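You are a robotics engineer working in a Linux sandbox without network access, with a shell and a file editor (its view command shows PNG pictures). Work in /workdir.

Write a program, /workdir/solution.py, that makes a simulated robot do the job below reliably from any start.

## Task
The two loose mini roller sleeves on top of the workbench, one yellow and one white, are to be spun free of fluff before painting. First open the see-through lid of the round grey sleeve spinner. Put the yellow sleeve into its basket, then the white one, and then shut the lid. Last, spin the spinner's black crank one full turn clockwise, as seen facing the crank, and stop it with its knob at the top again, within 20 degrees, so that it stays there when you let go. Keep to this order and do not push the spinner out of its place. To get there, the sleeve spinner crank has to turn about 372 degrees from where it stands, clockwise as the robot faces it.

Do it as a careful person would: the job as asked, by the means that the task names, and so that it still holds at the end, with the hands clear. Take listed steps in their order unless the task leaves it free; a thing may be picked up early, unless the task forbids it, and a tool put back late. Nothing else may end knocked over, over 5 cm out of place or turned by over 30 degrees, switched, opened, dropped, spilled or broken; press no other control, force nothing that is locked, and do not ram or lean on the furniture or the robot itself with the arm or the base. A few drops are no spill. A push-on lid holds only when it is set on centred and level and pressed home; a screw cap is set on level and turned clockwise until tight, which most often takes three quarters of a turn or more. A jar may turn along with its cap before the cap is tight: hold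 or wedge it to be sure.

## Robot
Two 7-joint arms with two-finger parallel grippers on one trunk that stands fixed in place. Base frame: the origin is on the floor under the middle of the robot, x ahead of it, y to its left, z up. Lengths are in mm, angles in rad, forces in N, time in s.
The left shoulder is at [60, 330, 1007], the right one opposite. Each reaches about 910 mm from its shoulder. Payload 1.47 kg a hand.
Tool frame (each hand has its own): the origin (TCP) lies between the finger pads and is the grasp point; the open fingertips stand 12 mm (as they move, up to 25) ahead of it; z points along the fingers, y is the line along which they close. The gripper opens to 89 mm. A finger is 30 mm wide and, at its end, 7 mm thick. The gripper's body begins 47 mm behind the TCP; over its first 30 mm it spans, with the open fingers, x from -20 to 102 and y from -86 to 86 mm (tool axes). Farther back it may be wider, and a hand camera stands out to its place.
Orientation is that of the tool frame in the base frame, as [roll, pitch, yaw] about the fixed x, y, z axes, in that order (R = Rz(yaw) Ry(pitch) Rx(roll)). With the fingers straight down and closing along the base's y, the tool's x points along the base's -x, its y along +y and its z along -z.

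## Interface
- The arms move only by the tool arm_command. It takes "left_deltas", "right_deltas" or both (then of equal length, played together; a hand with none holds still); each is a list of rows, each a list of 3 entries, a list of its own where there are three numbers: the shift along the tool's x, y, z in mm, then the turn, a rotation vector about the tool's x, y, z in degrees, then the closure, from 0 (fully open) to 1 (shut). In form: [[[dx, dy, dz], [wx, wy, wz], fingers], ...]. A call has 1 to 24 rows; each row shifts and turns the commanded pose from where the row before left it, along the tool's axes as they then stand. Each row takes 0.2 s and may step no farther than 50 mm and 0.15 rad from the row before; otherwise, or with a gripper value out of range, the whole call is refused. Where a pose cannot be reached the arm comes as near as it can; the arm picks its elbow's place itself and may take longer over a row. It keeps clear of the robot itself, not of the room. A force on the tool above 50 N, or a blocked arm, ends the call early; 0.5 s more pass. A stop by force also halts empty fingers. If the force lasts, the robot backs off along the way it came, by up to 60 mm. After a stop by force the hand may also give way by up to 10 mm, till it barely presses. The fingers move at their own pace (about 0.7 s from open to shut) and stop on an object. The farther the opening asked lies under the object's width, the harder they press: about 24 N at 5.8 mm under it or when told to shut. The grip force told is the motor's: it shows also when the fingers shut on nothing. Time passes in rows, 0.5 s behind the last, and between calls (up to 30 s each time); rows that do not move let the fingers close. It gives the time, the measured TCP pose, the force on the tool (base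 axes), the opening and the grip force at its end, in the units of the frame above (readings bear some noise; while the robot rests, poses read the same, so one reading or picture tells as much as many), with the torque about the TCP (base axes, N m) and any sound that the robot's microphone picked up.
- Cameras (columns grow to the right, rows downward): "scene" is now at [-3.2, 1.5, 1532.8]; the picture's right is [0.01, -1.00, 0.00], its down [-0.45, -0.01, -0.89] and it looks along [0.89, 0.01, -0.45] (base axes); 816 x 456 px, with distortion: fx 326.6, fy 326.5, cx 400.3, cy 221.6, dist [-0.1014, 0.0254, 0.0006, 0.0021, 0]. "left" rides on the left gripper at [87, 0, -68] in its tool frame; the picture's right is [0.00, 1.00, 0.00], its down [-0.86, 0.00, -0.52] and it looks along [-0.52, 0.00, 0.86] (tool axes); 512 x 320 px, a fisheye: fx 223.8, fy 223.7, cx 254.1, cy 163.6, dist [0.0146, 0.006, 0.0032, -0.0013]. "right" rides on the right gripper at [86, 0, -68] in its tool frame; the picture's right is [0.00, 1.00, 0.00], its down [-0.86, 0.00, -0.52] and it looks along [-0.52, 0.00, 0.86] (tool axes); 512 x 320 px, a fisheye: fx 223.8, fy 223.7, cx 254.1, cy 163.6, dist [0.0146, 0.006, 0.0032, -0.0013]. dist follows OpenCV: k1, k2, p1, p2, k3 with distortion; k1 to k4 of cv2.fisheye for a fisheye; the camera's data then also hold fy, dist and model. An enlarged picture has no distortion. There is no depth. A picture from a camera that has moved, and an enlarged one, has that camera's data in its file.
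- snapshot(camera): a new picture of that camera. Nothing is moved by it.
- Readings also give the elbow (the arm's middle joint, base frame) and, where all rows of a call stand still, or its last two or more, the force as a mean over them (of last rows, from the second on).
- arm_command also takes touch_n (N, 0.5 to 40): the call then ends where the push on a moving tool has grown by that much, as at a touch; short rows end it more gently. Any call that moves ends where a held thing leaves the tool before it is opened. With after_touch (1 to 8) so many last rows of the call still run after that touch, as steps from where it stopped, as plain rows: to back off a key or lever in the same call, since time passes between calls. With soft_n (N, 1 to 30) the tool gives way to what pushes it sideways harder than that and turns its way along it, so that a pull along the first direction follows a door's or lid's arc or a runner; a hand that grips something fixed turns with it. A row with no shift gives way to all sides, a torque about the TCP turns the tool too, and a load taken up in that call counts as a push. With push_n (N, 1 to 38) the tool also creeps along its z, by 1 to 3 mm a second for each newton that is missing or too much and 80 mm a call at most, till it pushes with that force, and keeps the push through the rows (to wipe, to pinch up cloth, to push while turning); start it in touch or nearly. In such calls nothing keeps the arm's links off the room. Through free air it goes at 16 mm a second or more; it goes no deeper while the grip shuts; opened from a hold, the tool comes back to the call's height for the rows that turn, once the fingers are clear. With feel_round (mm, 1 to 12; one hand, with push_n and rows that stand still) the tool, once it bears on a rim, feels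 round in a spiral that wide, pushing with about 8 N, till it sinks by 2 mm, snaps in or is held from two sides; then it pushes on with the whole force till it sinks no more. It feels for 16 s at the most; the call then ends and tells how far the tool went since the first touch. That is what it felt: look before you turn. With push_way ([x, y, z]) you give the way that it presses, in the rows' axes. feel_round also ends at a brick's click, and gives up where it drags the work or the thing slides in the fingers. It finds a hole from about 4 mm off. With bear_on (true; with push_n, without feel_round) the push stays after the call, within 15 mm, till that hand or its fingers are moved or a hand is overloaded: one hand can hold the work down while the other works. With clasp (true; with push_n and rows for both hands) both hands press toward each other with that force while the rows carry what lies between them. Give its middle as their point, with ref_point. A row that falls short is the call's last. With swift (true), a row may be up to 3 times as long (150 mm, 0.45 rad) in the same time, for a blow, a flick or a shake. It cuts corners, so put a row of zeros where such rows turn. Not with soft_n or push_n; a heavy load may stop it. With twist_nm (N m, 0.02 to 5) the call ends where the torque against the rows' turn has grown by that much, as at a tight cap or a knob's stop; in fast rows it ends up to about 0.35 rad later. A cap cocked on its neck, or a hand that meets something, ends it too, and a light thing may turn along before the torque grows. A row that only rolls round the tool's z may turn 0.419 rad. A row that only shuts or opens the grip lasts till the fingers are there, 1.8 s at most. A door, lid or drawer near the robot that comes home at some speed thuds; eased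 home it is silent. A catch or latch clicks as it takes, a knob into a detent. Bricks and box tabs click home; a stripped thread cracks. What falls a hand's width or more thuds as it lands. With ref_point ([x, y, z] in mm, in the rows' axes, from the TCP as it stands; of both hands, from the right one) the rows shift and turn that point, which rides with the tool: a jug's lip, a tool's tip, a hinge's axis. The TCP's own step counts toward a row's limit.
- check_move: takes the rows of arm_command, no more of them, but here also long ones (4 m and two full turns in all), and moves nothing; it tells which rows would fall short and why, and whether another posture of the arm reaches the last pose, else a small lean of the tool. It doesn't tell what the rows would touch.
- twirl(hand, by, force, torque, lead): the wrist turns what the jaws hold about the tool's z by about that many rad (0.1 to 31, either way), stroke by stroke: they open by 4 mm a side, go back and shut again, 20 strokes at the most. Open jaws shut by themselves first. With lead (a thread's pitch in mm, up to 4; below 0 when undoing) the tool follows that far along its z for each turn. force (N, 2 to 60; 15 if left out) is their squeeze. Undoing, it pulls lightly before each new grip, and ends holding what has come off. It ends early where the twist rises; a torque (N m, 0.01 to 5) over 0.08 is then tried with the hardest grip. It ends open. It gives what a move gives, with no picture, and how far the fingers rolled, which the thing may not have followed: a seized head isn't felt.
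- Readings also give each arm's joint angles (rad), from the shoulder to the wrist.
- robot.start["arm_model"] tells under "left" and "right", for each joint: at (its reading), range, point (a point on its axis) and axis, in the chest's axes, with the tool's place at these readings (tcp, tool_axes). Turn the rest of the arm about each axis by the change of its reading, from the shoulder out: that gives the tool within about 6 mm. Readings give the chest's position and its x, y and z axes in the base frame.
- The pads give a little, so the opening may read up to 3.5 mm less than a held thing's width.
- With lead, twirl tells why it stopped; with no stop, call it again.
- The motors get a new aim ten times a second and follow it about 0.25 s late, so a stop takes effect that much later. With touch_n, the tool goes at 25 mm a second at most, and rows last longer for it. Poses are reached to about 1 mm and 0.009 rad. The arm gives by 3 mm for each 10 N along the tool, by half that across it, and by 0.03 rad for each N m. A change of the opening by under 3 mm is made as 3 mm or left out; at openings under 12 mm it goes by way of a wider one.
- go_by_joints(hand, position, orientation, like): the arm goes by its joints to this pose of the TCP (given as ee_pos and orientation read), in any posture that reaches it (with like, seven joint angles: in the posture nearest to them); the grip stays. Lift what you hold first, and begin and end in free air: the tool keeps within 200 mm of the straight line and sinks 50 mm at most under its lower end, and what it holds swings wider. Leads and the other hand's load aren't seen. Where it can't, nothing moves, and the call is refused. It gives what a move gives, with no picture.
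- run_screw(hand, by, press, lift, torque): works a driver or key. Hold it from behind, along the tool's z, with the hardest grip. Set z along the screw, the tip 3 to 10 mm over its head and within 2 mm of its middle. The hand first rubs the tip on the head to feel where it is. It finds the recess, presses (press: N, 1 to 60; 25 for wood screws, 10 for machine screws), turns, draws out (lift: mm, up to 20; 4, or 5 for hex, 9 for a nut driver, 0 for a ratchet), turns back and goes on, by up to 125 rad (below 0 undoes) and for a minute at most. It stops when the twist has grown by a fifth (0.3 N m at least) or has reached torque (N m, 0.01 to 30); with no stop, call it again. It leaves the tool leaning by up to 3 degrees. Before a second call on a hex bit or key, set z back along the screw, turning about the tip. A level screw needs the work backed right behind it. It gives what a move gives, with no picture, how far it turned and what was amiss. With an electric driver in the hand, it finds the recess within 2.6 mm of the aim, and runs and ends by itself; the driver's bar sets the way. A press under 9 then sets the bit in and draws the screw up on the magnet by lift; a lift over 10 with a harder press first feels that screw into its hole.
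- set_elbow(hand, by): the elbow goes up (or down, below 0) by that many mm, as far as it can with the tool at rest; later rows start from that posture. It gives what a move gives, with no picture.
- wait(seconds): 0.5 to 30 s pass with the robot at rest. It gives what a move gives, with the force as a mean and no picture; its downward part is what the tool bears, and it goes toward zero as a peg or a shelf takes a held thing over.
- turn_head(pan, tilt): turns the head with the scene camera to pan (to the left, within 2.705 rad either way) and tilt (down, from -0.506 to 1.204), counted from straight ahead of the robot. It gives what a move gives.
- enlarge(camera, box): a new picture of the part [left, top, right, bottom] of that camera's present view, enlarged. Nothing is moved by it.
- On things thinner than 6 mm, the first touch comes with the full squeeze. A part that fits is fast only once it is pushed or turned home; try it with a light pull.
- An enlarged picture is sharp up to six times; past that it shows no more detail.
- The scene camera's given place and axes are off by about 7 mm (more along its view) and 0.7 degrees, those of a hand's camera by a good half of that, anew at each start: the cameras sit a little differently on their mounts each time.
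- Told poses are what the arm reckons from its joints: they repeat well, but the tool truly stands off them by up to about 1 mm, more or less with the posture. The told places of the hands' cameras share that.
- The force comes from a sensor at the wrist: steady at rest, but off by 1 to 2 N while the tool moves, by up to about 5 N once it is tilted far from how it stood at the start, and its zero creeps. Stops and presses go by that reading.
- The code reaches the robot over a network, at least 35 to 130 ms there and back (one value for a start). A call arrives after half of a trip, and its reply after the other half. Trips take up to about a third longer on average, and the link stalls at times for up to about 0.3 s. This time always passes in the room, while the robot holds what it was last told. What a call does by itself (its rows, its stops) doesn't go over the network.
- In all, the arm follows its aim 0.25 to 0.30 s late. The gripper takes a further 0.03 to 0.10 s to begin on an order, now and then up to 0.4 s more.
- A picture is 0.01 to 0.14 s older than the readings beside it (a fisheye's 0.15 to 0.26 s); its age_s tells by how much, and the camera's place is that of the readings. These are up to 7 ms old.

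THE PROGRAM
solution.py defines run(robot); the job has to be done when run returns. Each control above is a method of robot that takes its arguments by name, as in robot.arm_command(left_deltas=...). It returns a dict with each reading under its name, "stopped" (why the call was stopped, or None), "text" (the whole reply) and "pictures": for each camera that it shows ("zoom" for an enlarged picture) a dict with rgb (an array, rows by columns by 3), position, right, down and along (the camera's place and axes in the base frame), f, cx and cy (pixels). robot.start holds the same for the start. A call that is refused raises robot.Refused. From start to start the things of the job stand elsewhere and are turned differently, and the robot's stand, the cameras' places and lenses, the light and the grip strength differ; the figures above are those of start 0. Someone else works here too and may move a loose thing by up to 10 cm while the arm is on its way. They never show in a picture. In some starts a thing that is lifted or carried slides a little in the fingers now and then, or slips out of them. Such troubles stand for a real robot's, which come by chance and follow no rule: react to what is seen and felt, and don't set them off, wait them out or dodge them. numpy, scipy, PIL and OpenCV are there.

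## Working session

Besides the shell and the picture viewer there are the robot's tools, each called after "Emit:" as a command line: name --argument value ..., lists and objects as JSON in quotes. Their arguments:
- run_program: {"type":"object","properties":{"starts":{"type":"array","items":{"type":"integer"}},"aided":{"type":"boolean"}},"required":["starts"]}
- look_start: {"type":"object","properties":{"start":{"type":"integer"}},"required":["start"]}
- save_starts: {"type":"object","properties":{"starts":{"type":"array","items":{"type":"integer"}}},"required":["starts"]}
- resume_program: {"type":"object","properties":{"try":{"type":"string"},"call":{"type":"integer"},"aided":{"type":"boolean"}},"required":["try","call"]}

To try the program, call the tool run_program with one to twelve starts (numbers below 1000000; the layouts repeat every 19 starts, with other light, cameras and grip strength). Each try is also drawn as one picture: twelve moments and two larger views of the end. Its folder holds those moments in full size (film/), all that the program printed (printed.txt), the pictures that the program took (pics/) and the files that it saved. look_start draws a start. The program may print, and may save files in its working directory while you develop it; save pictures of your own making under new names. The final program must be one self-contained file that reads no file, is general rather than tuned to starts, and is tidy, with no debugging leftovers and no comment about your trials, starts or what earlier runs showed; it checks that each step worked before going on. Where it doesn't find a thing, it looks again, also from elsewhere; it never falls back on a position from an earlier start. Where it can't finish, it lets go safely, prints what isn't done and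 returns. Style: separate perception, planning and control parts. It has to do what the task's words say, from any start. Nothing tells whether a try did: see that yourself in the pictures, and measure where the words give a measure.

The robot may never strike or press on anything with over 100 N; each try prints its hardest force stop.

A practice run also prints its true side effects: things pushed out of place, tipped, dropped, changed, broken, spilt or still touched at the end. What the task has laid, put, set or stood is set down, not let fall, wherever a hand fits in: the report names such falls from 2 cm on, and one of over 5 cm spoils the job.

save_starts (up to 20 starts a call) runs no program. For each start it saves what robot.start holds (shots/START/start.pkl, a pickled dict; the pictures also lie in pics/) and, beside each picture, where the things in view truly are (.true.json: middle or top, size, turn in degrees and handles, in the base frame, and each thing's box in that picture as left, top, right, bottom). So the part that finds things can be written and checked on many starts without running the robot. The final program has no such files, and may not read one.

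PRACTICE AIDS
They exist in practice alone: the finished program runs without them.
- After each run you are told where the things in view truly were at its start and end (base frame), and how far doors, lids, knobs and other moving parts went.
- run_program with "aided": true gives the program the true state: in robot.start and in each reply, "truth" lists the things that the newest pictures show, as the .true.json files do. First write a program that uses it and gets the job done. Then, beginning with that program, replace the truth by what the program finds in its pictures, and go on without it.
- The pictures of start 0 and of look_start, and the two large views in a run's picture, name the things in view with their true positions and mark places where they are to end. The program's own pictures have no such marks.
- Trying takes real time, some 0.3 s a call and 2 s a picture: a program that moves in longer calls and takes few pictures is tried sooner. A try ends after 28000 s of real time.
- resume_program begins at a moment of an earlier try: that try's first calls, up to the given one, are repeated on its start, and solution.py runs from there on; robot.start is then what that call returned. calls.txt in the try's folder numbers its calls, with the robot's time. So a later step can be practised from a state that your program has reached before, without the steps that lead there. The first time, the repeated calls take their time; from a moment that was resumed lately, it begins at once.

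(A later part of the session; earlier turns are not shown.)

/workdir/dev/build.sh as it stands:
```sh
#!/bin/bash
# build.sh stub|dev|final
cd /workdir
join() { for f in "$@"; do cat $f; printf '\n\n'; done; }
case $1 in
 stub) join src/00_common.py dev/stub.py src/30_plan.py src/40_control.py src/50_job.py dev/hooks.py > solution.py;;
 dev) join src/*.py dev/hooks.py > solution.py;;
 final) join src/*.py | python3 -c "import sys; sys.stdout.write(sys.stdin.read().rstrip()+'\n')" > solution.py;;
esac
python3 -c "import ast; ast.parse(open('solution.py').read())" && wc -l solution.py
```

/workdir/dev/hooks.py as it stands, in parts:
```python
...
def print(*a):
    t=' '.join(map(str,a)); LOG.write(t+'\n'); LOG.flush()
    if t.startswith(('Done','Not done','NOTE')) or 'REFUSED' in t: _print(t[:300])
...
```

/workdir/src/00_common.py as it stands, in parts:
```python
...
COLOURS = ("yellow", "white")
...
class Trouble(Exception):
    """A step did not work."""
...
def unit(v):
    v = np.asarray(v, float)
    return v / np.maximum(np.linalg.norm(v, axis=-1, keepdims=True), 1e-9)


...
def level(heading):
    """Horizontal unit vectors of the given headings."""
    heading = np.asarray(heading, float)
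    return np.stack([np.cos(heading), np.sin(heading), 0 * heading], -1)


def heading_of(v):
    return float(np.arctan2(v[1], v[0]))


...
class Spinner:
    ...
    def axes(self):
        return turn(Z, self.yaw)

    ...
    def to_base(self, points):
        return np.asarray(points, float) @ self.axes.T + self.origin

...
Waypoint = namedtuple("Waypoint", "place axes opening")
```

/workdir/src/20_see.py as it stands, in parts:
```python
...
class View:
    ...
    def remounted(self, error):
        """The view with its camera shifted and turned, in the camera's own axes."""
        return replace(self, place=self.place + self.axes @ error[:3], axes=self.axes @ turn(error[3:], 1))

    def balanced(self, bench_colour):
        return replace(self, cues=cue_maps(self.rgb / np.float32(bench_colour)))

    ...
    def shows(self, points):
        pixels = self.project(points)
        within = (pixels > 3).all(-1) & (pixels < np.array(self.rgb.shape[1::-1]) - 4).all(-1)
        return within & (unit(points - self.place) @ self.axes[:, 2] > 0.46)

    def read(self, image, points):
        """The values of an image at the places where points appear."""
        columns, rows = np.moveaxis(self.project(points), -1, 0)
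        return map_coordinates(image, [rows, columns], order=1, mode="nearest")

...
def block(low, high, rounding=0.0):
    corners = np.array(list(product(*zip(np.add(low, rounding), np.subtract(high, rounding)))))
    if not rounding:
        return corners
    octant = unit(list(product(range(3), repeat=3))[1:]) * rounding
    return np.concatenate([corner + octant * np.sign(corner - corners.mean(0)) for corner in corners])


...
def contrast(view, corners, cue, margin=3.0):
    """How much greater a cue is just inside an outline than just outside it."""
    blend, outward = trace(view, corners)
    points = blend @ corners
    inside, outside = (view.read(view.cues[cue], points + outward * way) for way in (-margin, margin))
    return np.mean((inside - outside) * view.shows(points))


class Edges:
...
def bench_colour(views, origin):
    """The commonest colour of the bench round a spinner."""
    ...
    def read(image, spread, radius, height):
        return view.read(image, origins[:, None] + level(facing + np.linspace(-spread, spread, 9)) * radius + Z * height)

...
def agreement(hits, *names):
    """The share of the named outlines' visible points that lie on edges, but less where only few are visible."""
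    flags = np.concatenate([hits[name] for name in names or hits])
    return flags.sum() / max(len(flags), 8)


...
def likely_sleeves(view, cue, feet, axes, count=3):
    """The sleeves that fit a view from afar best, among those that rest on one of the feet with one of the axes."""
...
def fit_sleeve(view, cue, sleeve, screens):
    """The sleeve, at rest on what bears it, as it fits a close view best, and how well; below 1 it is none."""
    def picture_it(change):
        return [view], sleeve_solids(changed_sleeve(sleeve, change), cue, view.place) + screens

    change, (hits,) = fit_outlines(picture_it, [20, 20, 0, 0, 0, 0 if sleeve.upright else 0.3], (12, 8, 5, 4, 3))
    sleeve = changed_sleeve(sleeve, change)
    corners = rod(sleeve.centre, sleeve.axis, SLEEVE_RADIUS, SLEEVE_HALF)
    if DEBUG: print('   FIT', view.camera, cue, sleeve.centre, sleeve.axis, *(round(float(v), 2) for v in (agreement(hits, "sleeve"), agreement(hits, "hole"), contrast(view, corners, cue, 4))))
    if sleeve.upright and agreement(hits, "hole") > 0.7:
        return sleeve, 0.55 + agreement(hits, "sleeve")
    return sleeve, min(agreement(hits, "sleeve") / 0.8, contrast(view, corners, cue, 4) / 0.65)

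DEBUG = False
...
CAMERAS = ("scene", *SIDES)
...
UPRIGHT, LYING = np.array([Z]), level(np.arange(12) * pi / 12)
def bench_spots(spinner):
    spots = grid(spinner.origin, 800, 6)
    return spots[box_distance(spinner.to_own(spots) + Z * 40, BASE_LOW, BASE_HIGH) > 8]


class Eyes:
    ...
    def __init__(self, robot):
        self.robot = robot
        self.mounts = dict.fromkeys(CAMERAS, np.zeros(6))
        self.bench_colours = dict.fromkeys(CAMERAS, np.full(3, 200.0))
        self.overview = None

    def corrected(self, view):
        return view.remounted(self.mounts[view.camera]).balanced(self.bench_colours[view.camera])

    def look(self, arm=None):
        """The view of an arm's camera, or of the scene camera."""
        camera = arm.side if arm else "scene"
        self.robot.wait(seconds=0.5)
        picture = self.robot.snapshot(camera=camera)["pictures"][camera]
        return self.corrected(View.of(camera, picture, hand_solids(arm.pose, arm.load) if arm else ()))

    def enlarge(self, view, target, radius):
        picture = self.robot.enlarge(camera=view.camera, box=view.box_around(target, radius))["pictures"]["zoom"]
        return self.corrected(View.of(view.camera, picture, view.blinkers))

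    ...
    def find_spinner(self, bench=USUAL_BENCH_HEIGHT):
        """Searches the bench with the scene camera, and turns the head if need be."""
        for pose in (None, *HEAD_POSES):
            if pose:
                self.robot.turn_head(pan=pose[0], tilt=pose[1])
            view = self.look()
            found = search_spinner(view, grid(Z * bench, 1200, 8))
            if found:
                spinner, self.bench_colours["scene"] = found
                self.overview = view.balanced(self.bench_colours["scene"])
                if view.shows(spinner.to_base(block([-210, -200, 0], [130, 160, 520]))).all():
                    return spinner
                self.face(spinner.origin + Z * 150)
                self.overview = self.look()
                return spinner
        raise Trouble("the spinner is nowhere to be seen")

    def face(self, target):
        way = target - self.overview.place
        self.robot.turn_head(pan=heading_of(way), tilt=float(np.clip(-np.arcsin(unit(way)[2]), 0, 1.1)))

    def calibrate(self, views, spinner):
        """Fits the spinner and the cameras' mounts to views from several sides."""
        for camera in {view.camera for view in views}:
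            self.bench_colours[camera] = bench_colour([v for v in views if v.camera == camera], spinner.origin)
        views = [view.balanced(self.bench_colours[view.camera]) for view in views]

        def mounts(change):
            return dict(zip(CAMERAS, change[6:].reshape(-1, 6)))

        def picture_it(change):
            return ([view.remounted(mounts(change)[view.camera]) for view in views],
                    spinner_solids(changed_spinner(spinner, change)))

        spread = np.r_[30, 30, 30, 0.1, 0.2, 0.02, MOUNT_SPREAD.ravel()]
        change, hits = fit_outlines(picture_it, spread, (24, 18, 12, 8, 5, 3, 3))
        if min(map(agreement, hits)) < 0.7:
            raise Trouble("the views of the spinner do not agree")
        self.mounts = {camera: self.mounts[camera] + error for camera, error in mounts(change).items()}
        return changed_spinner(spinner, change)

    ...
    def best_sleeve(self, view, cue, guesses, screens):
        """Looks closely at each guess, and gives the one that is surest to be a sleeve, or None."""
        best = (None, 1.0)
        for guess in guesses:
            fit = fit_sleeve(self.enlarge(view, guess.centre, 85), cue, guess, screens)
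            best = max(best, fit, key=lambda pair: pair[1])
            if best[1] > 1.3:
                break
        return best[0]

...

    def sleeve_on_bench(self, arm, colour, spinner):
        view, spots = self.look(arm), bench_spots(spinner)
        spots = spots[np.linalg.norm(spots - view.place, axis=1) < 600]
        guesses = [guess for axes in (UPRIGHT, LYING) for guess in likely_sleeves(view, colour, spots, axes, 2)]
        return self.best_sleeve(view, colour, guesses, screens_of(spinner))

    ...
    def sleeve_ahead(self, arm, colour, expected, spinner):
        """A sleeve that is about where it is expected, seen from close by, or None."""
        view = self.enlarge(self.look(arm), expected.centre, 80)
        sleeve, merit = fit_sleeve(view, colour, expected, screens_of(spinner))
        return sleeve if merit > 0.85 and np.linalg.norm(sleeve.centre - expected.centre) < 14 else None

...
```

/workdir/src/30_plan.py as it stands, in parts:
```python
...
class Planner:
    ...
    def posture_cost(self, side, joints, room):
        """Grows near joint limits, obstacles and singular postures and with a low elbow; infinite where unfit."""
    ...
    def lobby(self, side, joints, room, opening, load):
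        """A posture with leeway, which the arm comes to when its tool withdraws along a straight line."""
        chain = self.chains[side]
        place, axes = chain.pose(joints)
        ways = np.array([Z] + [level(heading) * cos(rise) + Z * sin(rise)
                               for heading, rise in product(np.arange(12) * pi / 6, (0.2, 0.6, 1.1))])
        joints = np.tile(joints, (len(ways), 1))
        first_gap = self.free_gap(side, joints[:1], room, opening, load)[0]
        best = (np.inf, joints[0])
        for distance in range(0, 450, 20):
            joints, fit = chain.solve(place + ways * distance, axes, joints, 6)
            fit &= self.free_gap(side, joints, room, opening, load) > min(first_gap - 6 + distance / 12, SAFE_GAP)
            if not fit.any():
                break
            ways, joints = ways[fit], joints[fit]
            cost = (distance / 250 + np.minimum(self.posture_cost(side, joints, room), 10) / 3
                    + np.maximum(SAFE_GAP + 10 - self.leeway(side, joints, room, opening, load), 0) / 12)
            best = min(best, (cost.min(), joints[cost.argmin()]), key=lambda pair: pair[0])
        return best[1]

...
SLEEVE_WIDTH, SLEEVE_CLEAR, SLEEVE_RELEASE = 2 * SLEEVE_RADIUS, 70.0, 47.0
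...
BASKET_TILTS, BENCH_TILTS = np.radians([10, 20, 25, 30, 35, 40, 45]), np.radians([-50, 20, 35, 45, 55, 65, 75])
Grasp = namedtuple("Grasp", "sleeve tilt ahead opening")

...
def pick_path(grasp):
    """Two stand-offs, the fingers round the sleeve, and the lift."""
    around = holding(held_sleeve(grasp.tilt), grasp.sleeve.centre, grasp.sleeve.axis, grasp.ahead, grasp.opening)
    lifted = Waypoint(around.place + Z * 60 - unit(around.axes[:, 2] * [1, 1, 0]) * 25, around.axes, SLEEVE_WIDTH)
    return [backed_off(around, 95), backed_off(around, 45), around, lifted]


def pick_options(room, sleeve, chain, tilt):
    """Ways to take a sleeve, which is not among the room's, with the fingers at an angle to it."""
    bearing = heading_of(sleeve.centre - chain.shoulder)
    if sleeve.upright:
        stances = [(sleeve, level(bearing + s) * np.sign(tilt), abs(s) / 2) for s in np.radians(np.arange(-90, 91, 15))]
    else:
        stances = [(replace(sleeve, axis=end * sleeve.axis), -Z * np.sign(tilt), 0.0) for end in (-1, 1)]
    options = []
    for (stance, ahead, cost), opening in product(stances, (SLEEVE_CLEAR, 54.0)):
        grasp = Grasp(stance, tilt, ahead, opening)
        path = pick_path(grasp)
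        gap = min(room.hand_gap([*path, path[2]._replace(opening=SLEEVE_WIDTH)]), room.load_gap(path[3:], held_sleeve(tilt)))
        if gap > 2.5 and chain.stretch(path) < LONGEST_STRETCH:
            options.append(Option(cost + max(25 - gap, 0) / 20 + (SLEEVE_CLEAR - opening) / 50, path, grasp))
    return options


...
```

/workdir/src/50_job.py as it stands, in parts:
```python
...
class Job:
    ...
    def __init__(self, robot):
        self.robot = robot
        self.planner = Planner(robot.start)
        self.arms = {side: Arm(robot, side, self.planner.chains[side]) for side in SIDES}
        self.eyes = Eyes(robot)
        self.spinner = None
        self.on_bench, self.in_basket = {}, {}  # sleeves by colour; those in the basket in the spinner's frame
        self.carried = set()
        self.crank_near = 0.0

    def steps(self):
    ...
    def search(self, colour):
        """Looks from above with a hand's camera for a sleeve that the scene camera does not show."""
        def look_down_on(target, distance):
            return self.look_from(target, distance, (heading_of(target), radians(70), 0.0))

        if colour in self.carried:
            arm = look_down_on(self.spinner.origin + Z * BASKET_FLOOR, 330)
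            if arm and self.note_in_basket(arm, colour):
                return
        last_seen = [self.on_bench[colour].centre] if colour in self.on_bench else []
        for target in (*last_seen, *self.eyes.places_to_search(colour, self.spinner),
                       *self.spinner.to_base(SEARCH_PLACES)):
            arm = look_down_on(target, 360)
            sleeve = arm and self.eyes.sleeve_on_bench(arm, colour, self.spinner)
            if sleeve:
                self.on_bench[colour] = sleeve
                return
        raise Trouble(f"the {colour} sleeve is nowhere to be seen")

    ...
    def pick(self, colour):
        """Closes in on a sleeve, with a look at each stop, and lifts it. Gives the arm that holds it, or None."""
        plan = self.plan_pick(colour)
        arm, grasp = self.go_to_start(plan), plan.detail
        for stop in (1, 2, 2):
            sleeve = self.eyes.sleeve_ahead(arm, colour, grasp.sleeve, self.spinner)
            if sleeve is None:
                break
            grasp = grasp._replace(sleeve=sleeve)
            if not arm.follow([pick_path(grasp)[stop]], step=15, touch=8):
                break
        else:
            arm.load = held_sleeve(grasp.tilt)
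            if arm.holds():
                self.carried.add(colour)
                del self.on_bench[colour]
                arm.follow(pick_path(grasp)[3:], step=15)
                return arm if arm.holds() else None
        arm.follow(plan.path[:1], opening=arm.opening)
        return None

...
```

```bash
cd /workdir && python3 - <<'EOF'
def sub(path, old, new):
    s=open(path).read(); assert s.count(old)==1,(path,old,s.count(old))
    open(path,'w').write(s.replace(old,new))
s='src/20_see.py'
sub(s,'''        self.bench_colours = dict.fromkeys(CAMERAS, np.full(3, 200.0))
''','''        self.bench_colours = {}  # in enlarged pictures, whose exposure is steady
''')
sub(s,'''        return view.remounted(self.mounts[view.camera]).balanced(self.bench_colours[view.camera])
''','''        return view.remounted(self.mounts[view.camera]).balanced(self.bench_colours.get(view.camera, 200.0))
''')
a=open(s).read(); i=a.index('            if found:\n                spinner, self.bench'); k=a.index('    def calibrate(')
a=a[:i]+'''            if found:
                spinner, colour = found
                if not view.shows(spinner.to_base(block([-210, -200, 0], [130, 160, 520]))).all():
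                    way = unit(spinner.origin + Z * 150 - view.place)
                    self.robot.turn_head(pan=heading_of(way), tilt=float(np.clip(-np.arcsin(way[2]), 0, 1.1)))
                    view = self.look()
                    colour = bench_colour([view], spinner.origin)
                self.bench_colours.setdefault("scene", colour)
                self.overview = view.balanced(colour)
                return spinner
        raise Trouble("the spinner is nowhere to be seen")

'''+a[k:]
open(s,'w').write(a)
sub(s,'''    def sleeve_on_bench(self, arm, colour, spinner):
        view, spots = self.look(arm), bench_spots(spinner)
        spots = spots[np.linalg.norm(spots - view.place, axis=1) < 600]
        guesses = [guess for axes in (UPRIGHT, LYING) for guess in likely_sleeves(view, colour, spots, axes, 2)]
''','''    def sleeve_on_bench(self, arm, colour, spinner, target):
        view, spots = self.look(arm), bench_spots(spinner)
        part, spots = self.enlarge(view, target, 330), spots[np.linalg.norm(spots - target, axis=1) < 400]
        guesses = [guess for axes in (LYING, UPRIGHT) for guess in likely_sleeves(part, colour, spots, axes, 2)]
''')
sub(s,'''    if sleeve.upright and agreement(hits, "hole") > 0.7:
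        return sleeve, 0.55 + agreement(hits, "sleeve")
    return sleeve, min(agreement(hits, "sleeve") / 0.8, contrast(view, corners, cue, 4) / 0.65)
''','''    least_outline, least_contrast = (0.45, 0.4) if agreement(hits, "hole") > 0.7 else (0.75, 0.65)
    return sleeve, min(agreement(hits, "sleeve") / least_outline, contrast(view, corners, cue, 4) / least_contrast)
''')
sub(s,'if best[1] > 1.3:','if best[1] > 1.15:')
sub(s,'merit > 0.85 and','merit > 0.8 and')
j='src/50_job.py'
sub(j,'sleeve_on_bench(arm, colour, self.spinner)','sleeve_on_bench(arm, colour, self.spinner, target)')
sub(j,"        self.carried = set()\n","")
sub(j,"                self.carried.add(colour)\n","")
sub(j,'''        if colour in self.carried:
            arm =''','''        if colour not in self.on_bench and self.picked[colour]:
            arm =''')
sub(j,'''                del self.on_bench[colour]
''','''                self.picked[colour] = self.on_bench.pop(colour)
''')
sub(j,'''        self.crank_near = 0.0
''','''        self.picked = dict.fromkeys(COLOURS)  # where each sleeve was taken from
        self.crank_near = 0.0
''')
EOF
python3 -c "
import cv2,glob
print({cv2.imread(f).shape for f in glob.glob('/workdir/runs/017_start0/pics/*zoom*.png')})"; dev/build.sh dev
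```

```text
{(512, 512, 3), (453, 816, 3)}
1848 solution.py
```

```bash
cd /workdir && python3 - <<'EOF'
def sub(path, old, new):
    s=open(path).read(); assert s.count(old)==1,(path,old,s.count(old))
    open(path,'w').write(s.replace(old,new))
j='src/50_job.py'
sub(j,"colour not in self.on_bench and self.picked[colour]:","colour in self.lifted and colour not in self.on_bench:")
sub(j,'''                self.picked[colour] = self.on_bench.pop(colour)
''','''                self.lifted.add(colour)
                del self.on_bench[colour]
''')
sub(j,'''        self.picked = dict.fromkeys(COLOURS)  # where each sleeve was taken from
''','''        self.lifted = set()
''')
EOF
dev/build.sh dev
```

```text
1849 solution.py
```

Emit:
run_program --starts '[14,16,17,13]'

```text
start 14: the program ran to its end; ended at 438 s after 286 calls; force stops 0; side effects: none; picture: runs/018_start14/film.png
truly, at the start (base frame, mm): sleeve spinner lid middle [640.0, -139.0, 1112.0], turned to -0.0 degrees (shut 0.0, open 100.0); new mini sleeve middle [593.0, 187.0, 930.0], turned 23.0 degrees; new mini sleeve middle [879.0, 266.0, 930.0], turned 21.0 degrees; sleeve spinner crank middle [481.0, -122.0, 993.0], turned to 168.0 degrees (shut 0.0, open 360.0); sleeve spinner basket middle [640.0, -150.0, 1014.0], turned to 1008.0 degrees (shut 0.0, open 360.0)
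truly, at the end (base frame, mm): sleeve spinner lid middle [640.0, -139.0, 1112.0], turned to -0.0 degrees (shut 0.0, open 100.0); new mini sleeve middle [654.0, -127.0, 1027.0], turned 42.0 degrees; new mini sleeve middle [608.0, -156.0, 1027.0], turned 57.0 degrees; sleeve spinner crank middle [481.0, -127.0, 993.0], turned to 535.3 degrees (shut 0.0, open 360.0)
truly, parts that move: sleeve spinner lid turns from 0 (shut) to 100 (open) degrees: -0 at the start, -0 to 96.5 on the way, -0 at the end; sleeve spinner crank turns from 0 (shut) to 360 (open) degrees: 168 at the start, 167.9 to 535.3 on the way, 535.3 at the end; sleeve spinner basket turns from 0 (shut) to 360 (open) degrees: 1008 at the start, 1007.6 to 3211.6 on the way, 3211.6 at the end; sleeve spinner basket turns from 0 (shut) to 360 (open) degrees: 1008 at the start, 1007.3 to 2141.1 on the way, 2141.1 at the end; batten frame left screw turns from 0 (shut) to 1440 (open) degrees: -0 at the start, -0 to -0 on the way, -0 at the end; batten frame left screw shank slides from 0 (shut) to 12 (open) mm: 0 at the start, 0 to 0 on the way, 0 at the end; batten frame right screw turns from 0 (shut) to 1440 (open) degrees: -0 at the start, -0 to -0 on the way, -0 at the end; batten frame right screw shank slides from 0 (shut) to 12 (open) mm: 0 at the start, 0 to 0 on the way, 0 at the end
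162 t=230.8 cpu=32 arm_command follow<glide<move<go_to_start<gts<stand l p=[804.8, 295.7, 1129.4] F=[0.4, 0.4, 0.0] w=0.0 q=[ 0.04  0.54  0.    1.09  0.02  0.91 -0.04] STOPPED stopped in row 5 (left hand): the held thing left the tool; the commanded pose is no
NOTE trouble in stand the left arm was stopped on its way: stopped in row 5 (left hand): the held thing left the tool; the commanded pose is now the measured one
NOTE trouble in put_in the left arm was stopped on its way: stopped in row 5 (left hand): the held thing left the tool; the commanded pose is now the measured one
Done: both sleeves are in the spinner, its lid is shut and its crank has gone round once.
NOTE calls 286 t 436.5 cpu 48

start 16: the program ran to its end; ended at 387 s after 253 calls; force stops 0; side effects: none; picture: runs/018_start16/film.png
truly, at the start (base frame, mm): sleeve spinner lid middle [640.0, -89.0, 1112.0], turned to -0.0 degrees (shut 0.0, open 100.0); new mini sleeve middle [474.0, 20.0, 930.0], turned -177.0 degrees; new mini sleeve middle [731.0, 255.0, 930.0], turned 99.0 degrees; sleeve spinner crank middle [481.0, -72.0, 993.0], turned to 168.0 degrees (shut 0.0, open 360.0); sleeve spinner basket middle [640.0, -100.0, 1014.0], turned to 1008.0 degrees (shut 0.0, open 360.0)
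truly, at the end (base frame, mm): sleeve spinner lid middle [640.0, -89.0, 1112.0], turned to -0.0 degrees (shut 0.0, open 100.0); new mini sleeve middle [668.0, -88.0, 1027.0], turned -128.0 degrees; new mini sleeve middle [625.0, -117.0, 1027.0], turned 140.0 degrees; sleeve spinner crank middle [481.0, -79.0, 993.0], turned to 538.8 degrees (shut 0.0, open 360.0)
truly, parts that move: sleeve spinner lid turns from 0 (shut) to 100 (open) degrees: -0 at the start, -0 to 96.1 on the way, -0 at the end; sleeve spinner crank turns from 0 (shut) to 360 (open) degrees: 168 at the start, 167.9 to 538.8 on the way, 538.8 at the end; sleeve spinner basket turns from 0 (shut) to 360 (open) degrees: 1008 at the start, 1007.3 to 3233.1 on the way, 3233.1 at the end; sleeve spinner basket turns from 0 (shut) to 360 (open) degrees: 1008 at the start, 1007.3 to 1008 on the way, 1007.3 at the end; batten frame left screw turns from 0 (shut) to 1440 (open) degrees: -0 at the start, -0 to -0 on the way, -0 at the end; batten frame left screw shank slides from 0 (shut) to 12 (open) mm: 0 at the start, 0 to 0 on the way, 0 at the end; batten frame right screw turns from 0 (shut) to 1440 (open) degrees: -0 at the start, -0 to -0 on the way, -0 at the end; batten frame right screw shank slides from 0 (shut) to 12 (open) mm: 0 at the start, 0 to 0 on the way, 0 at the end
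Done: both sleeves are in the spinner, its lid is shut and its crank has gone round once.
NOTE calls 253 t 385.6 cpu 40

start 17: the program ran to its end; ended at 416 s after 279 calls; force stops 0; side effects: none; picture: runs/018_start17/film.png
truly, at the start (base frame, mm): sleeve spinner lid middle [640.0, -89.0, 1112.0], turned to -0.0 degrees (shut 0.0, open 100.0); new mini sleeve middle [689.0, 344.0, 930.0], turned -6.0 degrees; new mini sleeve middle [704.0, 247.0, 930.0], turned -40.0 degrees; sleeve spinner crank middle [481.0, -72.0, 993.0], turned to 168.0 degrees (shut 0.0, open 360.0); sleeve spinner basket middle [640.0, -100.0, 1014.0], turned to 1008.0 degrees (shut 0.0, open 360.0)
truly, at the end (base frame, mm): sleeve spinner lid middle [640.0, -89.0, 1112.0], turned to -0.0 degrees (shut 0.0, open 100.0); new mini sleeve middle [668.0, -93.0, 1027.0], turned 2.0 degrees; new mini sleeve middle [622.0, -103.0, 1027.0], turned -38.0 degrees; sleeve spinner crank middle [481.0, -78.0, 993.0], turned to 537.1 degrees (shut 0.0, open 360.0)
truly, parts that move: sleeve spinner lid turns from 0 (shut) to 100 (open) degrees: -0 at the start, -0 to 96.3 on the way, -0 at the end; sleeve spinner crank turns from 0 (shut) to 360 (open) degrees: 168 at the start, 167.9 to 537.1 on the way, 537.1 at the end; sleeve spinner basket turns from 0 (shut) to 360 (open) degrees: 1008 at the start, 1007.4 to 3222.6 on the way, 3222.6 at the end; sleeve spinner basket turns from 0 (shut) to 360 (open) degrees: 1008 at the start, 1007.4 to 1008 on the way, 1007.4 at the end; batten frame left screw turns from 0 (shut) to 1440 (open) degrees: -0 at the start, -0 to -0 on the way, -0 at the end; batten frame left screw shank slides from 0 (shut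) to 12 (open) mm: 0 at the start, 0 to 0 on the way, 0 at the end; batten frame right screw turns from 0 (shut) to 1440 (open) degrees: -0 at the start, -0 to -0 on the way, -0 at the end; batten frame right screw shank slides from 0 (shut) to 12 (open) mm: 0 at the start, 0 to 0 on the way, 0 at the end
159 t=215.6 cpu=25 arm_command follow<glide<move<go_to_start<gts<stand l p=[675.5, 250.6, 1121.9] F=[-0.3, -0.3, 0.4] w=0.0 q=[ 0.38  0.16 -0.28  1.56  0.06  0.99 -0.04] STOPPED stopped in row 4 (left hand): the held thing left the tool; the commanded pose is 
NOTE trouble in stand the left arm was stopped on its way: stopped in row 4 (left hand): the held thing left the tool; the commanded pose is now the measured one
NOTE trouble in put_in the left arm was stopped on its way: stopped in row 4 (left hand): the held thing left the tool; the commanded pose is now the measured one
Done: both sleeves are in the spinner, its lid is shut and its crank has gone round once.
NOTE calls 279 t 414.7 cpu 43

start 13: the program ran to its end; ended at 453 s after 316 calls; force stops 0; side effects: none; picture: runs/018_start13/film.png
truly, at the start (base frame, mm): sleeve spinner lid middle [354.0, -551.0, 1112.0], turned to -0.0 degrees (shut 0.0, open 100.0); new mini sleeve middle [657.0, -402.0, 930.0], turned 135.0 degrees; sleeve spinner basket top [346.0, -559.0, 977.0], turned 63.0 degrees; new mini sleeve middle [385.0, -281.0, 930.0], turned -93.0 degrees; sleeve spinner crank middle [254.0, -427.0, 993.0], turned to 168.0 degrees (shut 0.0, open 360.0); sleeve spinner basket middle [346.0, -559.0, 1014.0], turned to 1008.0 degrees (shut 0.0, open 360.0); sleeve spinner middle [350.0, -555.0, 994.0], turned 135.0 degrees
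truly, at the end (base frame, mm): sleeve spinner lid middle [354.0, -551.0, 1112.0], turned to -0.0 degrees (shut 0.0, open 100.0); new mini sleeve middle [373.0, -556.0, 1027.0], turned 149.0 degrees; new mini sleeve middle [318.0, -555.0, 1027.0], turned -102.0 degrees; sleeve spinner crank middle [250.0, -431.0, 993.0], turned to 537.0 degrees (shut 0.0, open 360.0); sleeve spinner basket middle [346.0, -559.0, 1014.0], turned to 3221.8 degrees (shut 0.0, open 360.0); sleeve spinner middle [350.0, -555.0, 994.0], turned 135.0 degrees
truly, parts that move: sleeve spinner lid turns from 0 (shut) to 100 (open) degrees: -0 at the start, -0 to 96.3 on the way, -0 at the end; sleeve spinner crank turns from 0 (shut) to 360 (open) degrees: 168 at the start, 167.9 to 537 on the way, 537 at the end; sleeve spinner basket turns from 0 (shut) to 360 (open) degrees: 1008 at the start, 1007.5 to 3221.8 on the way, 3221.8 at the end; sleeve spinner basket turns from 0 (shut) to 360 (open) degrees: 1008 at the start, 1007.7 to 3221.8 on the way, 3221.8 at the end; heat gun switch slides from 0 (shut) to 14 (open) mm: 0 at the start, 0 to 0 on the way, 0 at the end; batten frame left screw turns from 0 (shut) to 1440 (open) degrees: -0 at the start, -0 to -0 on the way, -0 at the end; batten frame right screw turns from 0 (shut) to 1440 (open) degrees: -0 at the start, -0 to -0 on the way, -0 at the end; batten frame right screw shank slides from 0 (shut) to 12 (open) mm: 0 at the start, 0 to 0 on the way, 0 at the end
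17 go_by_joints go_to_posture<travel<<genexpr><move<go_to_start<gts REFUSED it found no way there; nothing moved
Done: both sleeves are in the spinner, its lid is shut and its crank has gone round once.
NOTE calls 316 t 452.2 cpu 51
```

```bash
cd /workdir/runs && for r in 017_start0 018_start14 018_start17; do echo == $r; grep -B7 -A3 "held thing left" $r/log.txt | grep -E '^[0-9]' | head -9 | cut -c1-190; grep -E "= standing_sleeve" $r/log.txt | tail -3 | cut -c1-150; done; cat 018_start17/printed.txt | tail -5
```

```text
== 017_start0
156 t=201.2 cpu=22 arm_command follow<pick<g<put_in<g<persist l p=[659.0, 359.8, 972.6] F=[-0.4, 0.5, -0.2] w=70.3 q=[ 0.33  0.17 -0.4   2.    0.11  0.56 -0.07]
157 t=202.8 cpu=22 arm_command follow<grip<holds<pick<g<put_in l p=[660.0, 359.9, 973.4] F=[-0.5, 0.0, 1.5] w=21.1 q=[ 0.33  0.17 -0.4   1.99  0.12  0.56 -0.07]
158 t=205.2 cpu=22 arm_command follow<pick<g<put_in<g<persist l p=[634.0, 360.4, 1030.3] F=[0.1, 0.2, -0.2] w=21.1 q=[ 0.35  0.02 -0.4   1.99  0.03  0.69 -0.03]
159 t=206.2 cpu=22 arm_command follow<grip<holds<pick<g<put_in l p=[634.0, 360.4, 1030.5] F=[0.0, 0.3, -0.2] w=21.1 q=[ 0.35  0.02 -0.4   1.99  0.03  0.69 -0.03]
160 t=209.1 cpu=23 arm_command follow<glide<move<go_to_start<gts<stand l p=[634.3, 358.7, 1151.2] F=[0.0, 0.6, -0.1] w=0.0 q=[ 0.34  0.   -0.39  1.67  0.01  1.03 -0.01] STOPPED stopped in ro
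161 t=210.1 cpu=23 arm_command follow<grip<holds<<genexpr><put_in<g l p=[634.2, 358.7, 1151.0] F=[0.1, 0.5, 0.1] w=0.0 q=[ 0.34  0.   -0.39  1.67  0.01  1.03 -0.01]
162 t=211.5 cpu=23 arm_command follow<grip<release<holds<<genexpr><put_in l p=[634.2, 358.6, 1151.0] F=[0.1, 0.4, 0.1] w=47.3 q=[ 0.34  0.   -0.39  1.67  0.01  1.03 -0.01]
163 t=213.4 cpu=23 go_by_joints go_to_posture<travel<<genexpr><move<overlook<put_in l p=[386.0, 481.3, 1291.4] F=[-0.3, 0.0, 0.3] w=47.3 q=[ 0.31 -0.5  -0.45  1.57 -0.23  1.7  -0.62] dq=0.03
  = standing_sleeve ['white'] None
  = standing_sleeve ['white'] None
  = standing_sleeve ['white'] Sleeve(centre=array([496.85, 133.04, 930.59]), axis=array([0., 0., 1.]))
== 018_start14
158 t=223.5 cpu=30 arm_command follow<pick<g<put_in<g<persist l p=[873.4, 266.5, 970.8] F=[0.0, 0.2, -0.2] w=70.0 q=[ 0.08  0.89 -0.    0.96  0.01  0.67 -0.01]
159 t=224.9 cpu=30 arm_command follow<grip<holds<pick<g<put_in l p=[872.4, 266.1, 971.4] F=[-0.1, 0.6, 1.9] w=21.6 q=[ 0.08  0.89 -0.    0.97  0.01  0.67 -0.01]
160 t=226.7 cpu=30 arm_command follow<pick<g<put_in<g<persist l p=[848.6, 268.9, 1029.4] F=[0.4, 0.8, -0.1] w=20.9 q=[ 0.08  0.74 -0.01  1.05  0.    0.74  0.  ]
161 t=227.8 cpu=30 arm_command follow<grip<holds<pick<g<put_in l p=[848.8, 268.8, 1029.8] F=[0.3, 0.3, 0.2] w=20.9 q=[ 0.08  0.74 -0.01  1.05  0.    0.74  0.  ]
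162 t=230.8 cpu=32 arm_command follow<glide<move<go_to_start<gts<stand l p=[804.8, 295.7, 1129.4] F=[0.4, 0.4, 0.0] w=0.0 q=[ 0.04  0.54  0.    1.09  0.02  0.91 -0.04] STOPPED stopped in row
163 t=231.9 cpu=32 arm_command follow<grip<holds<<genexpr><put_in<g l p=[804.7, 295.5, 1129.6] F=[0.3, 0.2, 0.2] w=0.0 q=[ 0.04  0.54  0.    1.09  0.02  0.9  -0.04]
164 t=233.4 cpu=32 arm_command follow<grip<release<holds<<genexpr><put_in l p=[804.7, 295.5, 1129.6] F=[0.4, 0.2, 0.5] w=46.8 q=[ 0.04  0.54  0.    1.09  0.02  0.9  -0.04]
165 t=236.0 cpu=32 go_by_joints go_to_posture<travel<<genexpr><move<overlook<put_in l p=[602.3, 383.9, 1306.2] F=[0.5, 0.3, 0.3] w=46.8 q=[ 0.01  0.03 -0.04  1.21 -0.16  1.4  -0.43] dq=0.14
  = standing_sleeve ['white'] Sleeve(centre=array([877.27, 266.17, 931.18]), axis=array([0., 0., 1.]))
  = standing_sleeve ['white'] Sleeve(centre=array([877.27, 266.17, 931.18]), axis=array([0., 0., 1.]))
  = standing_sleeve ['white'] Sleeve(centre=array([835.29, 278.31, 931.18]), axis=array([0., 0., 1.]))
== 018_start17
155 t=208.2 cpu=24 arm_command follow<pick<g<put_in<g<persist l p=[699.6, 247.4, 972.0] F=[-0.4, -0.1, -0.1] w=69.9 q=[ 0.37  0.31 -0.27  1.8   0.14  0.6  -0.1 ]
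156 t=210.1 cpu=24 arm_command follow<grip<holds<pick<g<put_in l p=[699.3, 247.6, 972.6] F=[-0.5, 0.1, 2.2] w=21.6 q=[ 0.37  0.31 -0.27  1.8   0.14  0.6  -0.1 ]
157 t=211.8 cpu=24 arm_command follow<pick<g<put_in<g<persist l p=[675.4, 251.4, 1031.1] F=[0.0, -0.3, 0.0] w=21.6 q=[ 0.39  0.18 -0.28  1.8   0.08  0.74 -0.06]
158 t=212.8 cpu=24 arm_command follow<grip<holds<pick<g<put_in l p=[675.7, 251.3, 1031.2] F=[-0.2, -0.1, -0.3] w=21.6 q=[ 0.39  0.18 -0.28  1.8   0.08  0.74 -0.06]
159 t=215.6 cpu=25 arm_command follow<glide<move<go_to_start<gts<stand l p=[675.5, 250.6, 1121.9] F=[-0.3, -0.3, 0.4] w=0.0 q=[ 0.38  0.16 -0.28  1.56  0.06  0.99 -0.04] STOPPED stopped in r
160 t=216.6 cpu=25 arm_command follow<grip<holds<<genexpr><put_in<g l p=[675.5, 250.6, 1121.6] F=[-0.1, -0.1, 0.3] w=0.0 q=[ 0.38  0.16 -0.28  1.56  0.06  0.99 -0.04]
161 t=218.1 cpu=25 arm_command follow<grip<release<holds<<genexpr><put_in l p=[675.5, 250.7, 1121.6] F=[-0.2, -0.3, 0.3] w=47.1 q=[ 0.38  0.16 -0.28  1.56  0.06  0.99 -0.04]
162 t=220.6 cpu=25 go_by_joints go_to_posture<travel<<genexpr><move<overlook<put_in l p=[522.0, 375.8, 1262.0] F=[-0.4, -0.2, 0.3] w=47.1 q=[ 0.3  -0.21 -0.32  1.52 -0.1   1.46 -0.45] dq=0.0
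  = standing_sleeve ['white'] Sleeve(centre=array([699.05, 245.36, 930.06]), axis=array([0., 0., 1.]))
  = standing_sleeve ['white'] Sleeve(centre=array([699.06, 245.37, 930.06]), axis=array([0., 0., 1.]))
  = standing_sleeve ['white'] Sleeve(centre=array([673.54, 249.17, 930.06]), axis=array([0., 0., 1.]))
159 t=215.6 cpu=25 arm_command follow<glide<move<go_to_start<gts<stand l p=[675.5, 250.6, 1121.9] F=[-0.3, -0.3, 0.4] w=0.0 q=[ 0.38  0.16 -0.28  1.56  0.06  0.99 -0.04] STOPPED stopped in row 4 (left hand): the held thing left the tool; the commanded pose is 
NOTE trouble in stand the left arm was stopped on its way: stopped in row 4 (left hand): the held thing left the tool; the commanded pose is now the measured one
NOTE trouble in put_in the left arm was stopped on its way: stopped in row 4 (left hand): the held thing left the tool; the commanded pose is now the measured one
Done: both sleeves are in the spinner, its lid is shut and its crank has gone round once.
NOTE calls 279 t 414.7 cpu 43
```

View /workdir/runs/018_start14/film.png

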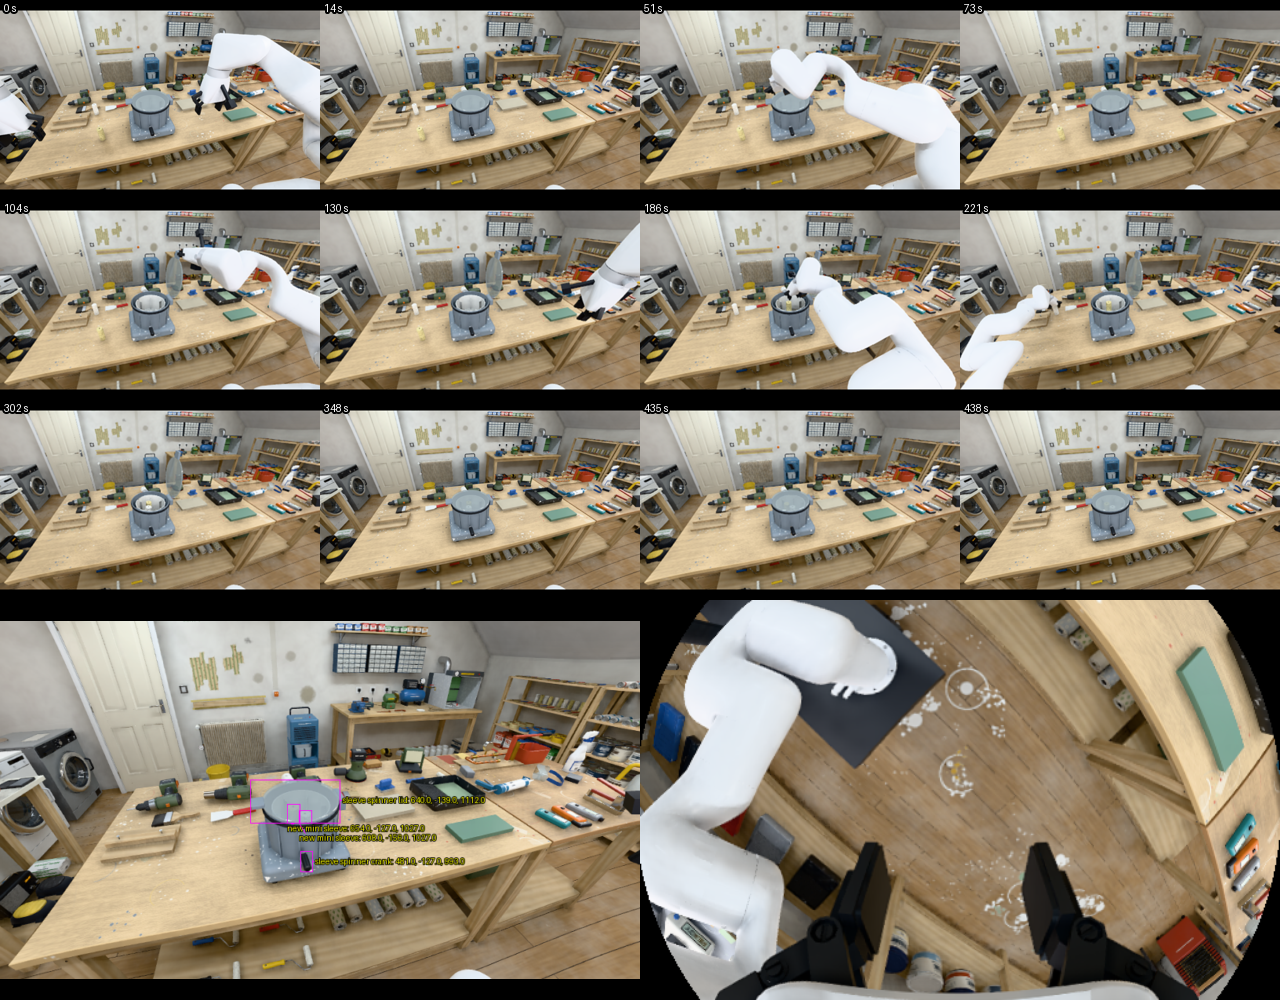

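```bash
cd /workdir && python3 - <<'EOF'
def sub(path, old, new):
    s=open(path).read(); assert s.count(old)==1,(path,old,s.count(old))
    open(path,'w').write(s.replace(old,new))
p='src/30_plan.py'
sub(p,'"sleeve tilt ahead opening")','"sleeve tilt ahead opening lift")')
sub(p,'''    lifted = Waypoint(around.place + Z * 60 - unit(around.axes[:, 2] * [1, 1, 0]) * 25, around.axes, SLEEVE_WIDTH)
''','''    lifted = Waypoint(around.place + grasp.lift, around.axes, SLEEVE_WIDTH)
''')
sub(p,'''    bearing = heading_of(sleeve.centre - chain.shoulder)
    if sleeve.upright:''','''    bearing, distance = heading_of(sleeve.centre - chain.shoulder), np.hypot(*(sleeve.centre - chain.shoulder)[:2])
    lift = Z * 60 - level(bearing) * np.interp(distance, [650, 750], [0, 25])  # at arm's length it comes nearer, too
    if sleeve.upright:''')
sub(p,'Grasp(stance, tilt, ahead, opening)','Grasp(stance, tilt, ahead, opening, lift)')
sub(p,'''        """A posture with leeway, which the arm comes to when its tool withdraws along a straight line."""''',
'''        """A posture with leeway that the tool withdraws to along a straight line; with a load, rather upward."""''')
sub(p,'''            cost = (distance / 250 + np.minimum(self.posture_cost(side, joints, room), 10) / 3
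''','''            cost = (distance / 250 + (load is not None) * distance * np.hypot(*ways.T[:2]) / 150
                    + np.minimum(self.posture_cost(side, joints, room), 10) / 3
''')
EOF
dev/build.sh dev; grep -h "FIT" runs/018_*/log.txt | awk '{print $2,$3,$(NF-2),$(NF-1),$NF}' | sort | uniq -c | awk '$5>0.5' | sort -k2,3 -k6,6n | awk '{k=$2" "$3; if(n[k]++<3) print}'; grep -h INPLACE runs/018_*/log.txt | sort -k6n | head -40 | tr '\n' ';'
```

```text
1851 solution.py
      1 left white 0.03 0.93 -0.12
      1 left white 1.0 1.0 0.82
      1 left white 1.0 1.0 0.83
      1 left yellow 0.89 1.0 0.83
      1 left yellow 0.93 1.0 0.86
      1 left yellow 0.89 1.0 0.89
      1 right white 0.72 1.0 0.66
      1 right white 0.84 1.0 0.72
      1 right white 1.0 1.0 0.86
      1 right yellow 1.0 1.0 0.94
      2 right yellow 0.97 1.0 0.96
      1 right yellow 0.97 1.0 0.98
      1 scene white 0.69 1.0 0.59
      1 scene white 0.76 1.0 0.61
      2 scene white 0.8 1.0 0.61
      1 scene yellow 0.78 1.0 0.84
      1 scene yellow 0.8 1.0 0.85
      1 scene yellow 0.92 1.0 0.85
   INPLACE [ 0.13 -0.34  0.  ] 0.95;   INPLACE [ 0.26 -0.57  0.  ] 0.88;   INPLACE [ 0.73 -0.92  0.  ] 0.91;   INPLACE [ 0.93 -0.13  0.  ] 0.96;   INPLACE [ 1.03 -0.1   0.  ] 0.89;   INPLACE [ 1.07 -0.6   0.  ] 0.99;   INPLACE [ 1.28 -0.65  0.  ] 0.99;   INPLACE [ 1.43 -0.46  0.  ] 1.0;   INPLACE [ 2.   -1.94  0.  ] 0.86;   INPLACE [-0.31 -0.58  0.  ] 0.85;   INPLACE [-0.08  0.35  0.  ] 0.86;   INPLACE [-4.26  1.32  0.  ] 0.88;   INPLACE [-0.24  0.36  0.  ] 0.89;   INPLACE [-3.03 -2.16  0.  ] 0.89;   INPLACE [1.41 1.44 0.  ] 0.94;   INPLACE [-1.37  3.96  0.  ] 0.95;   INPLACE [-1.23  1.56  0.  ] 0.96;   INPLACE [0.95 0.44 0.  ] 0.96;   INPLACE [0.09 0.14 0.  ] 0.97;   INPLACE [0.34 0.62 0.  ] 0.98;   INPLACE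 [0.34 0.77 0.  ] 0.98;   INPLACE [2.1  1.56 0.  ] 0.99;   INPLACE [1.1  0.22 0.  ] 1.0;   INPLACE [2.02 2.59 0.  ] 1.0;
```

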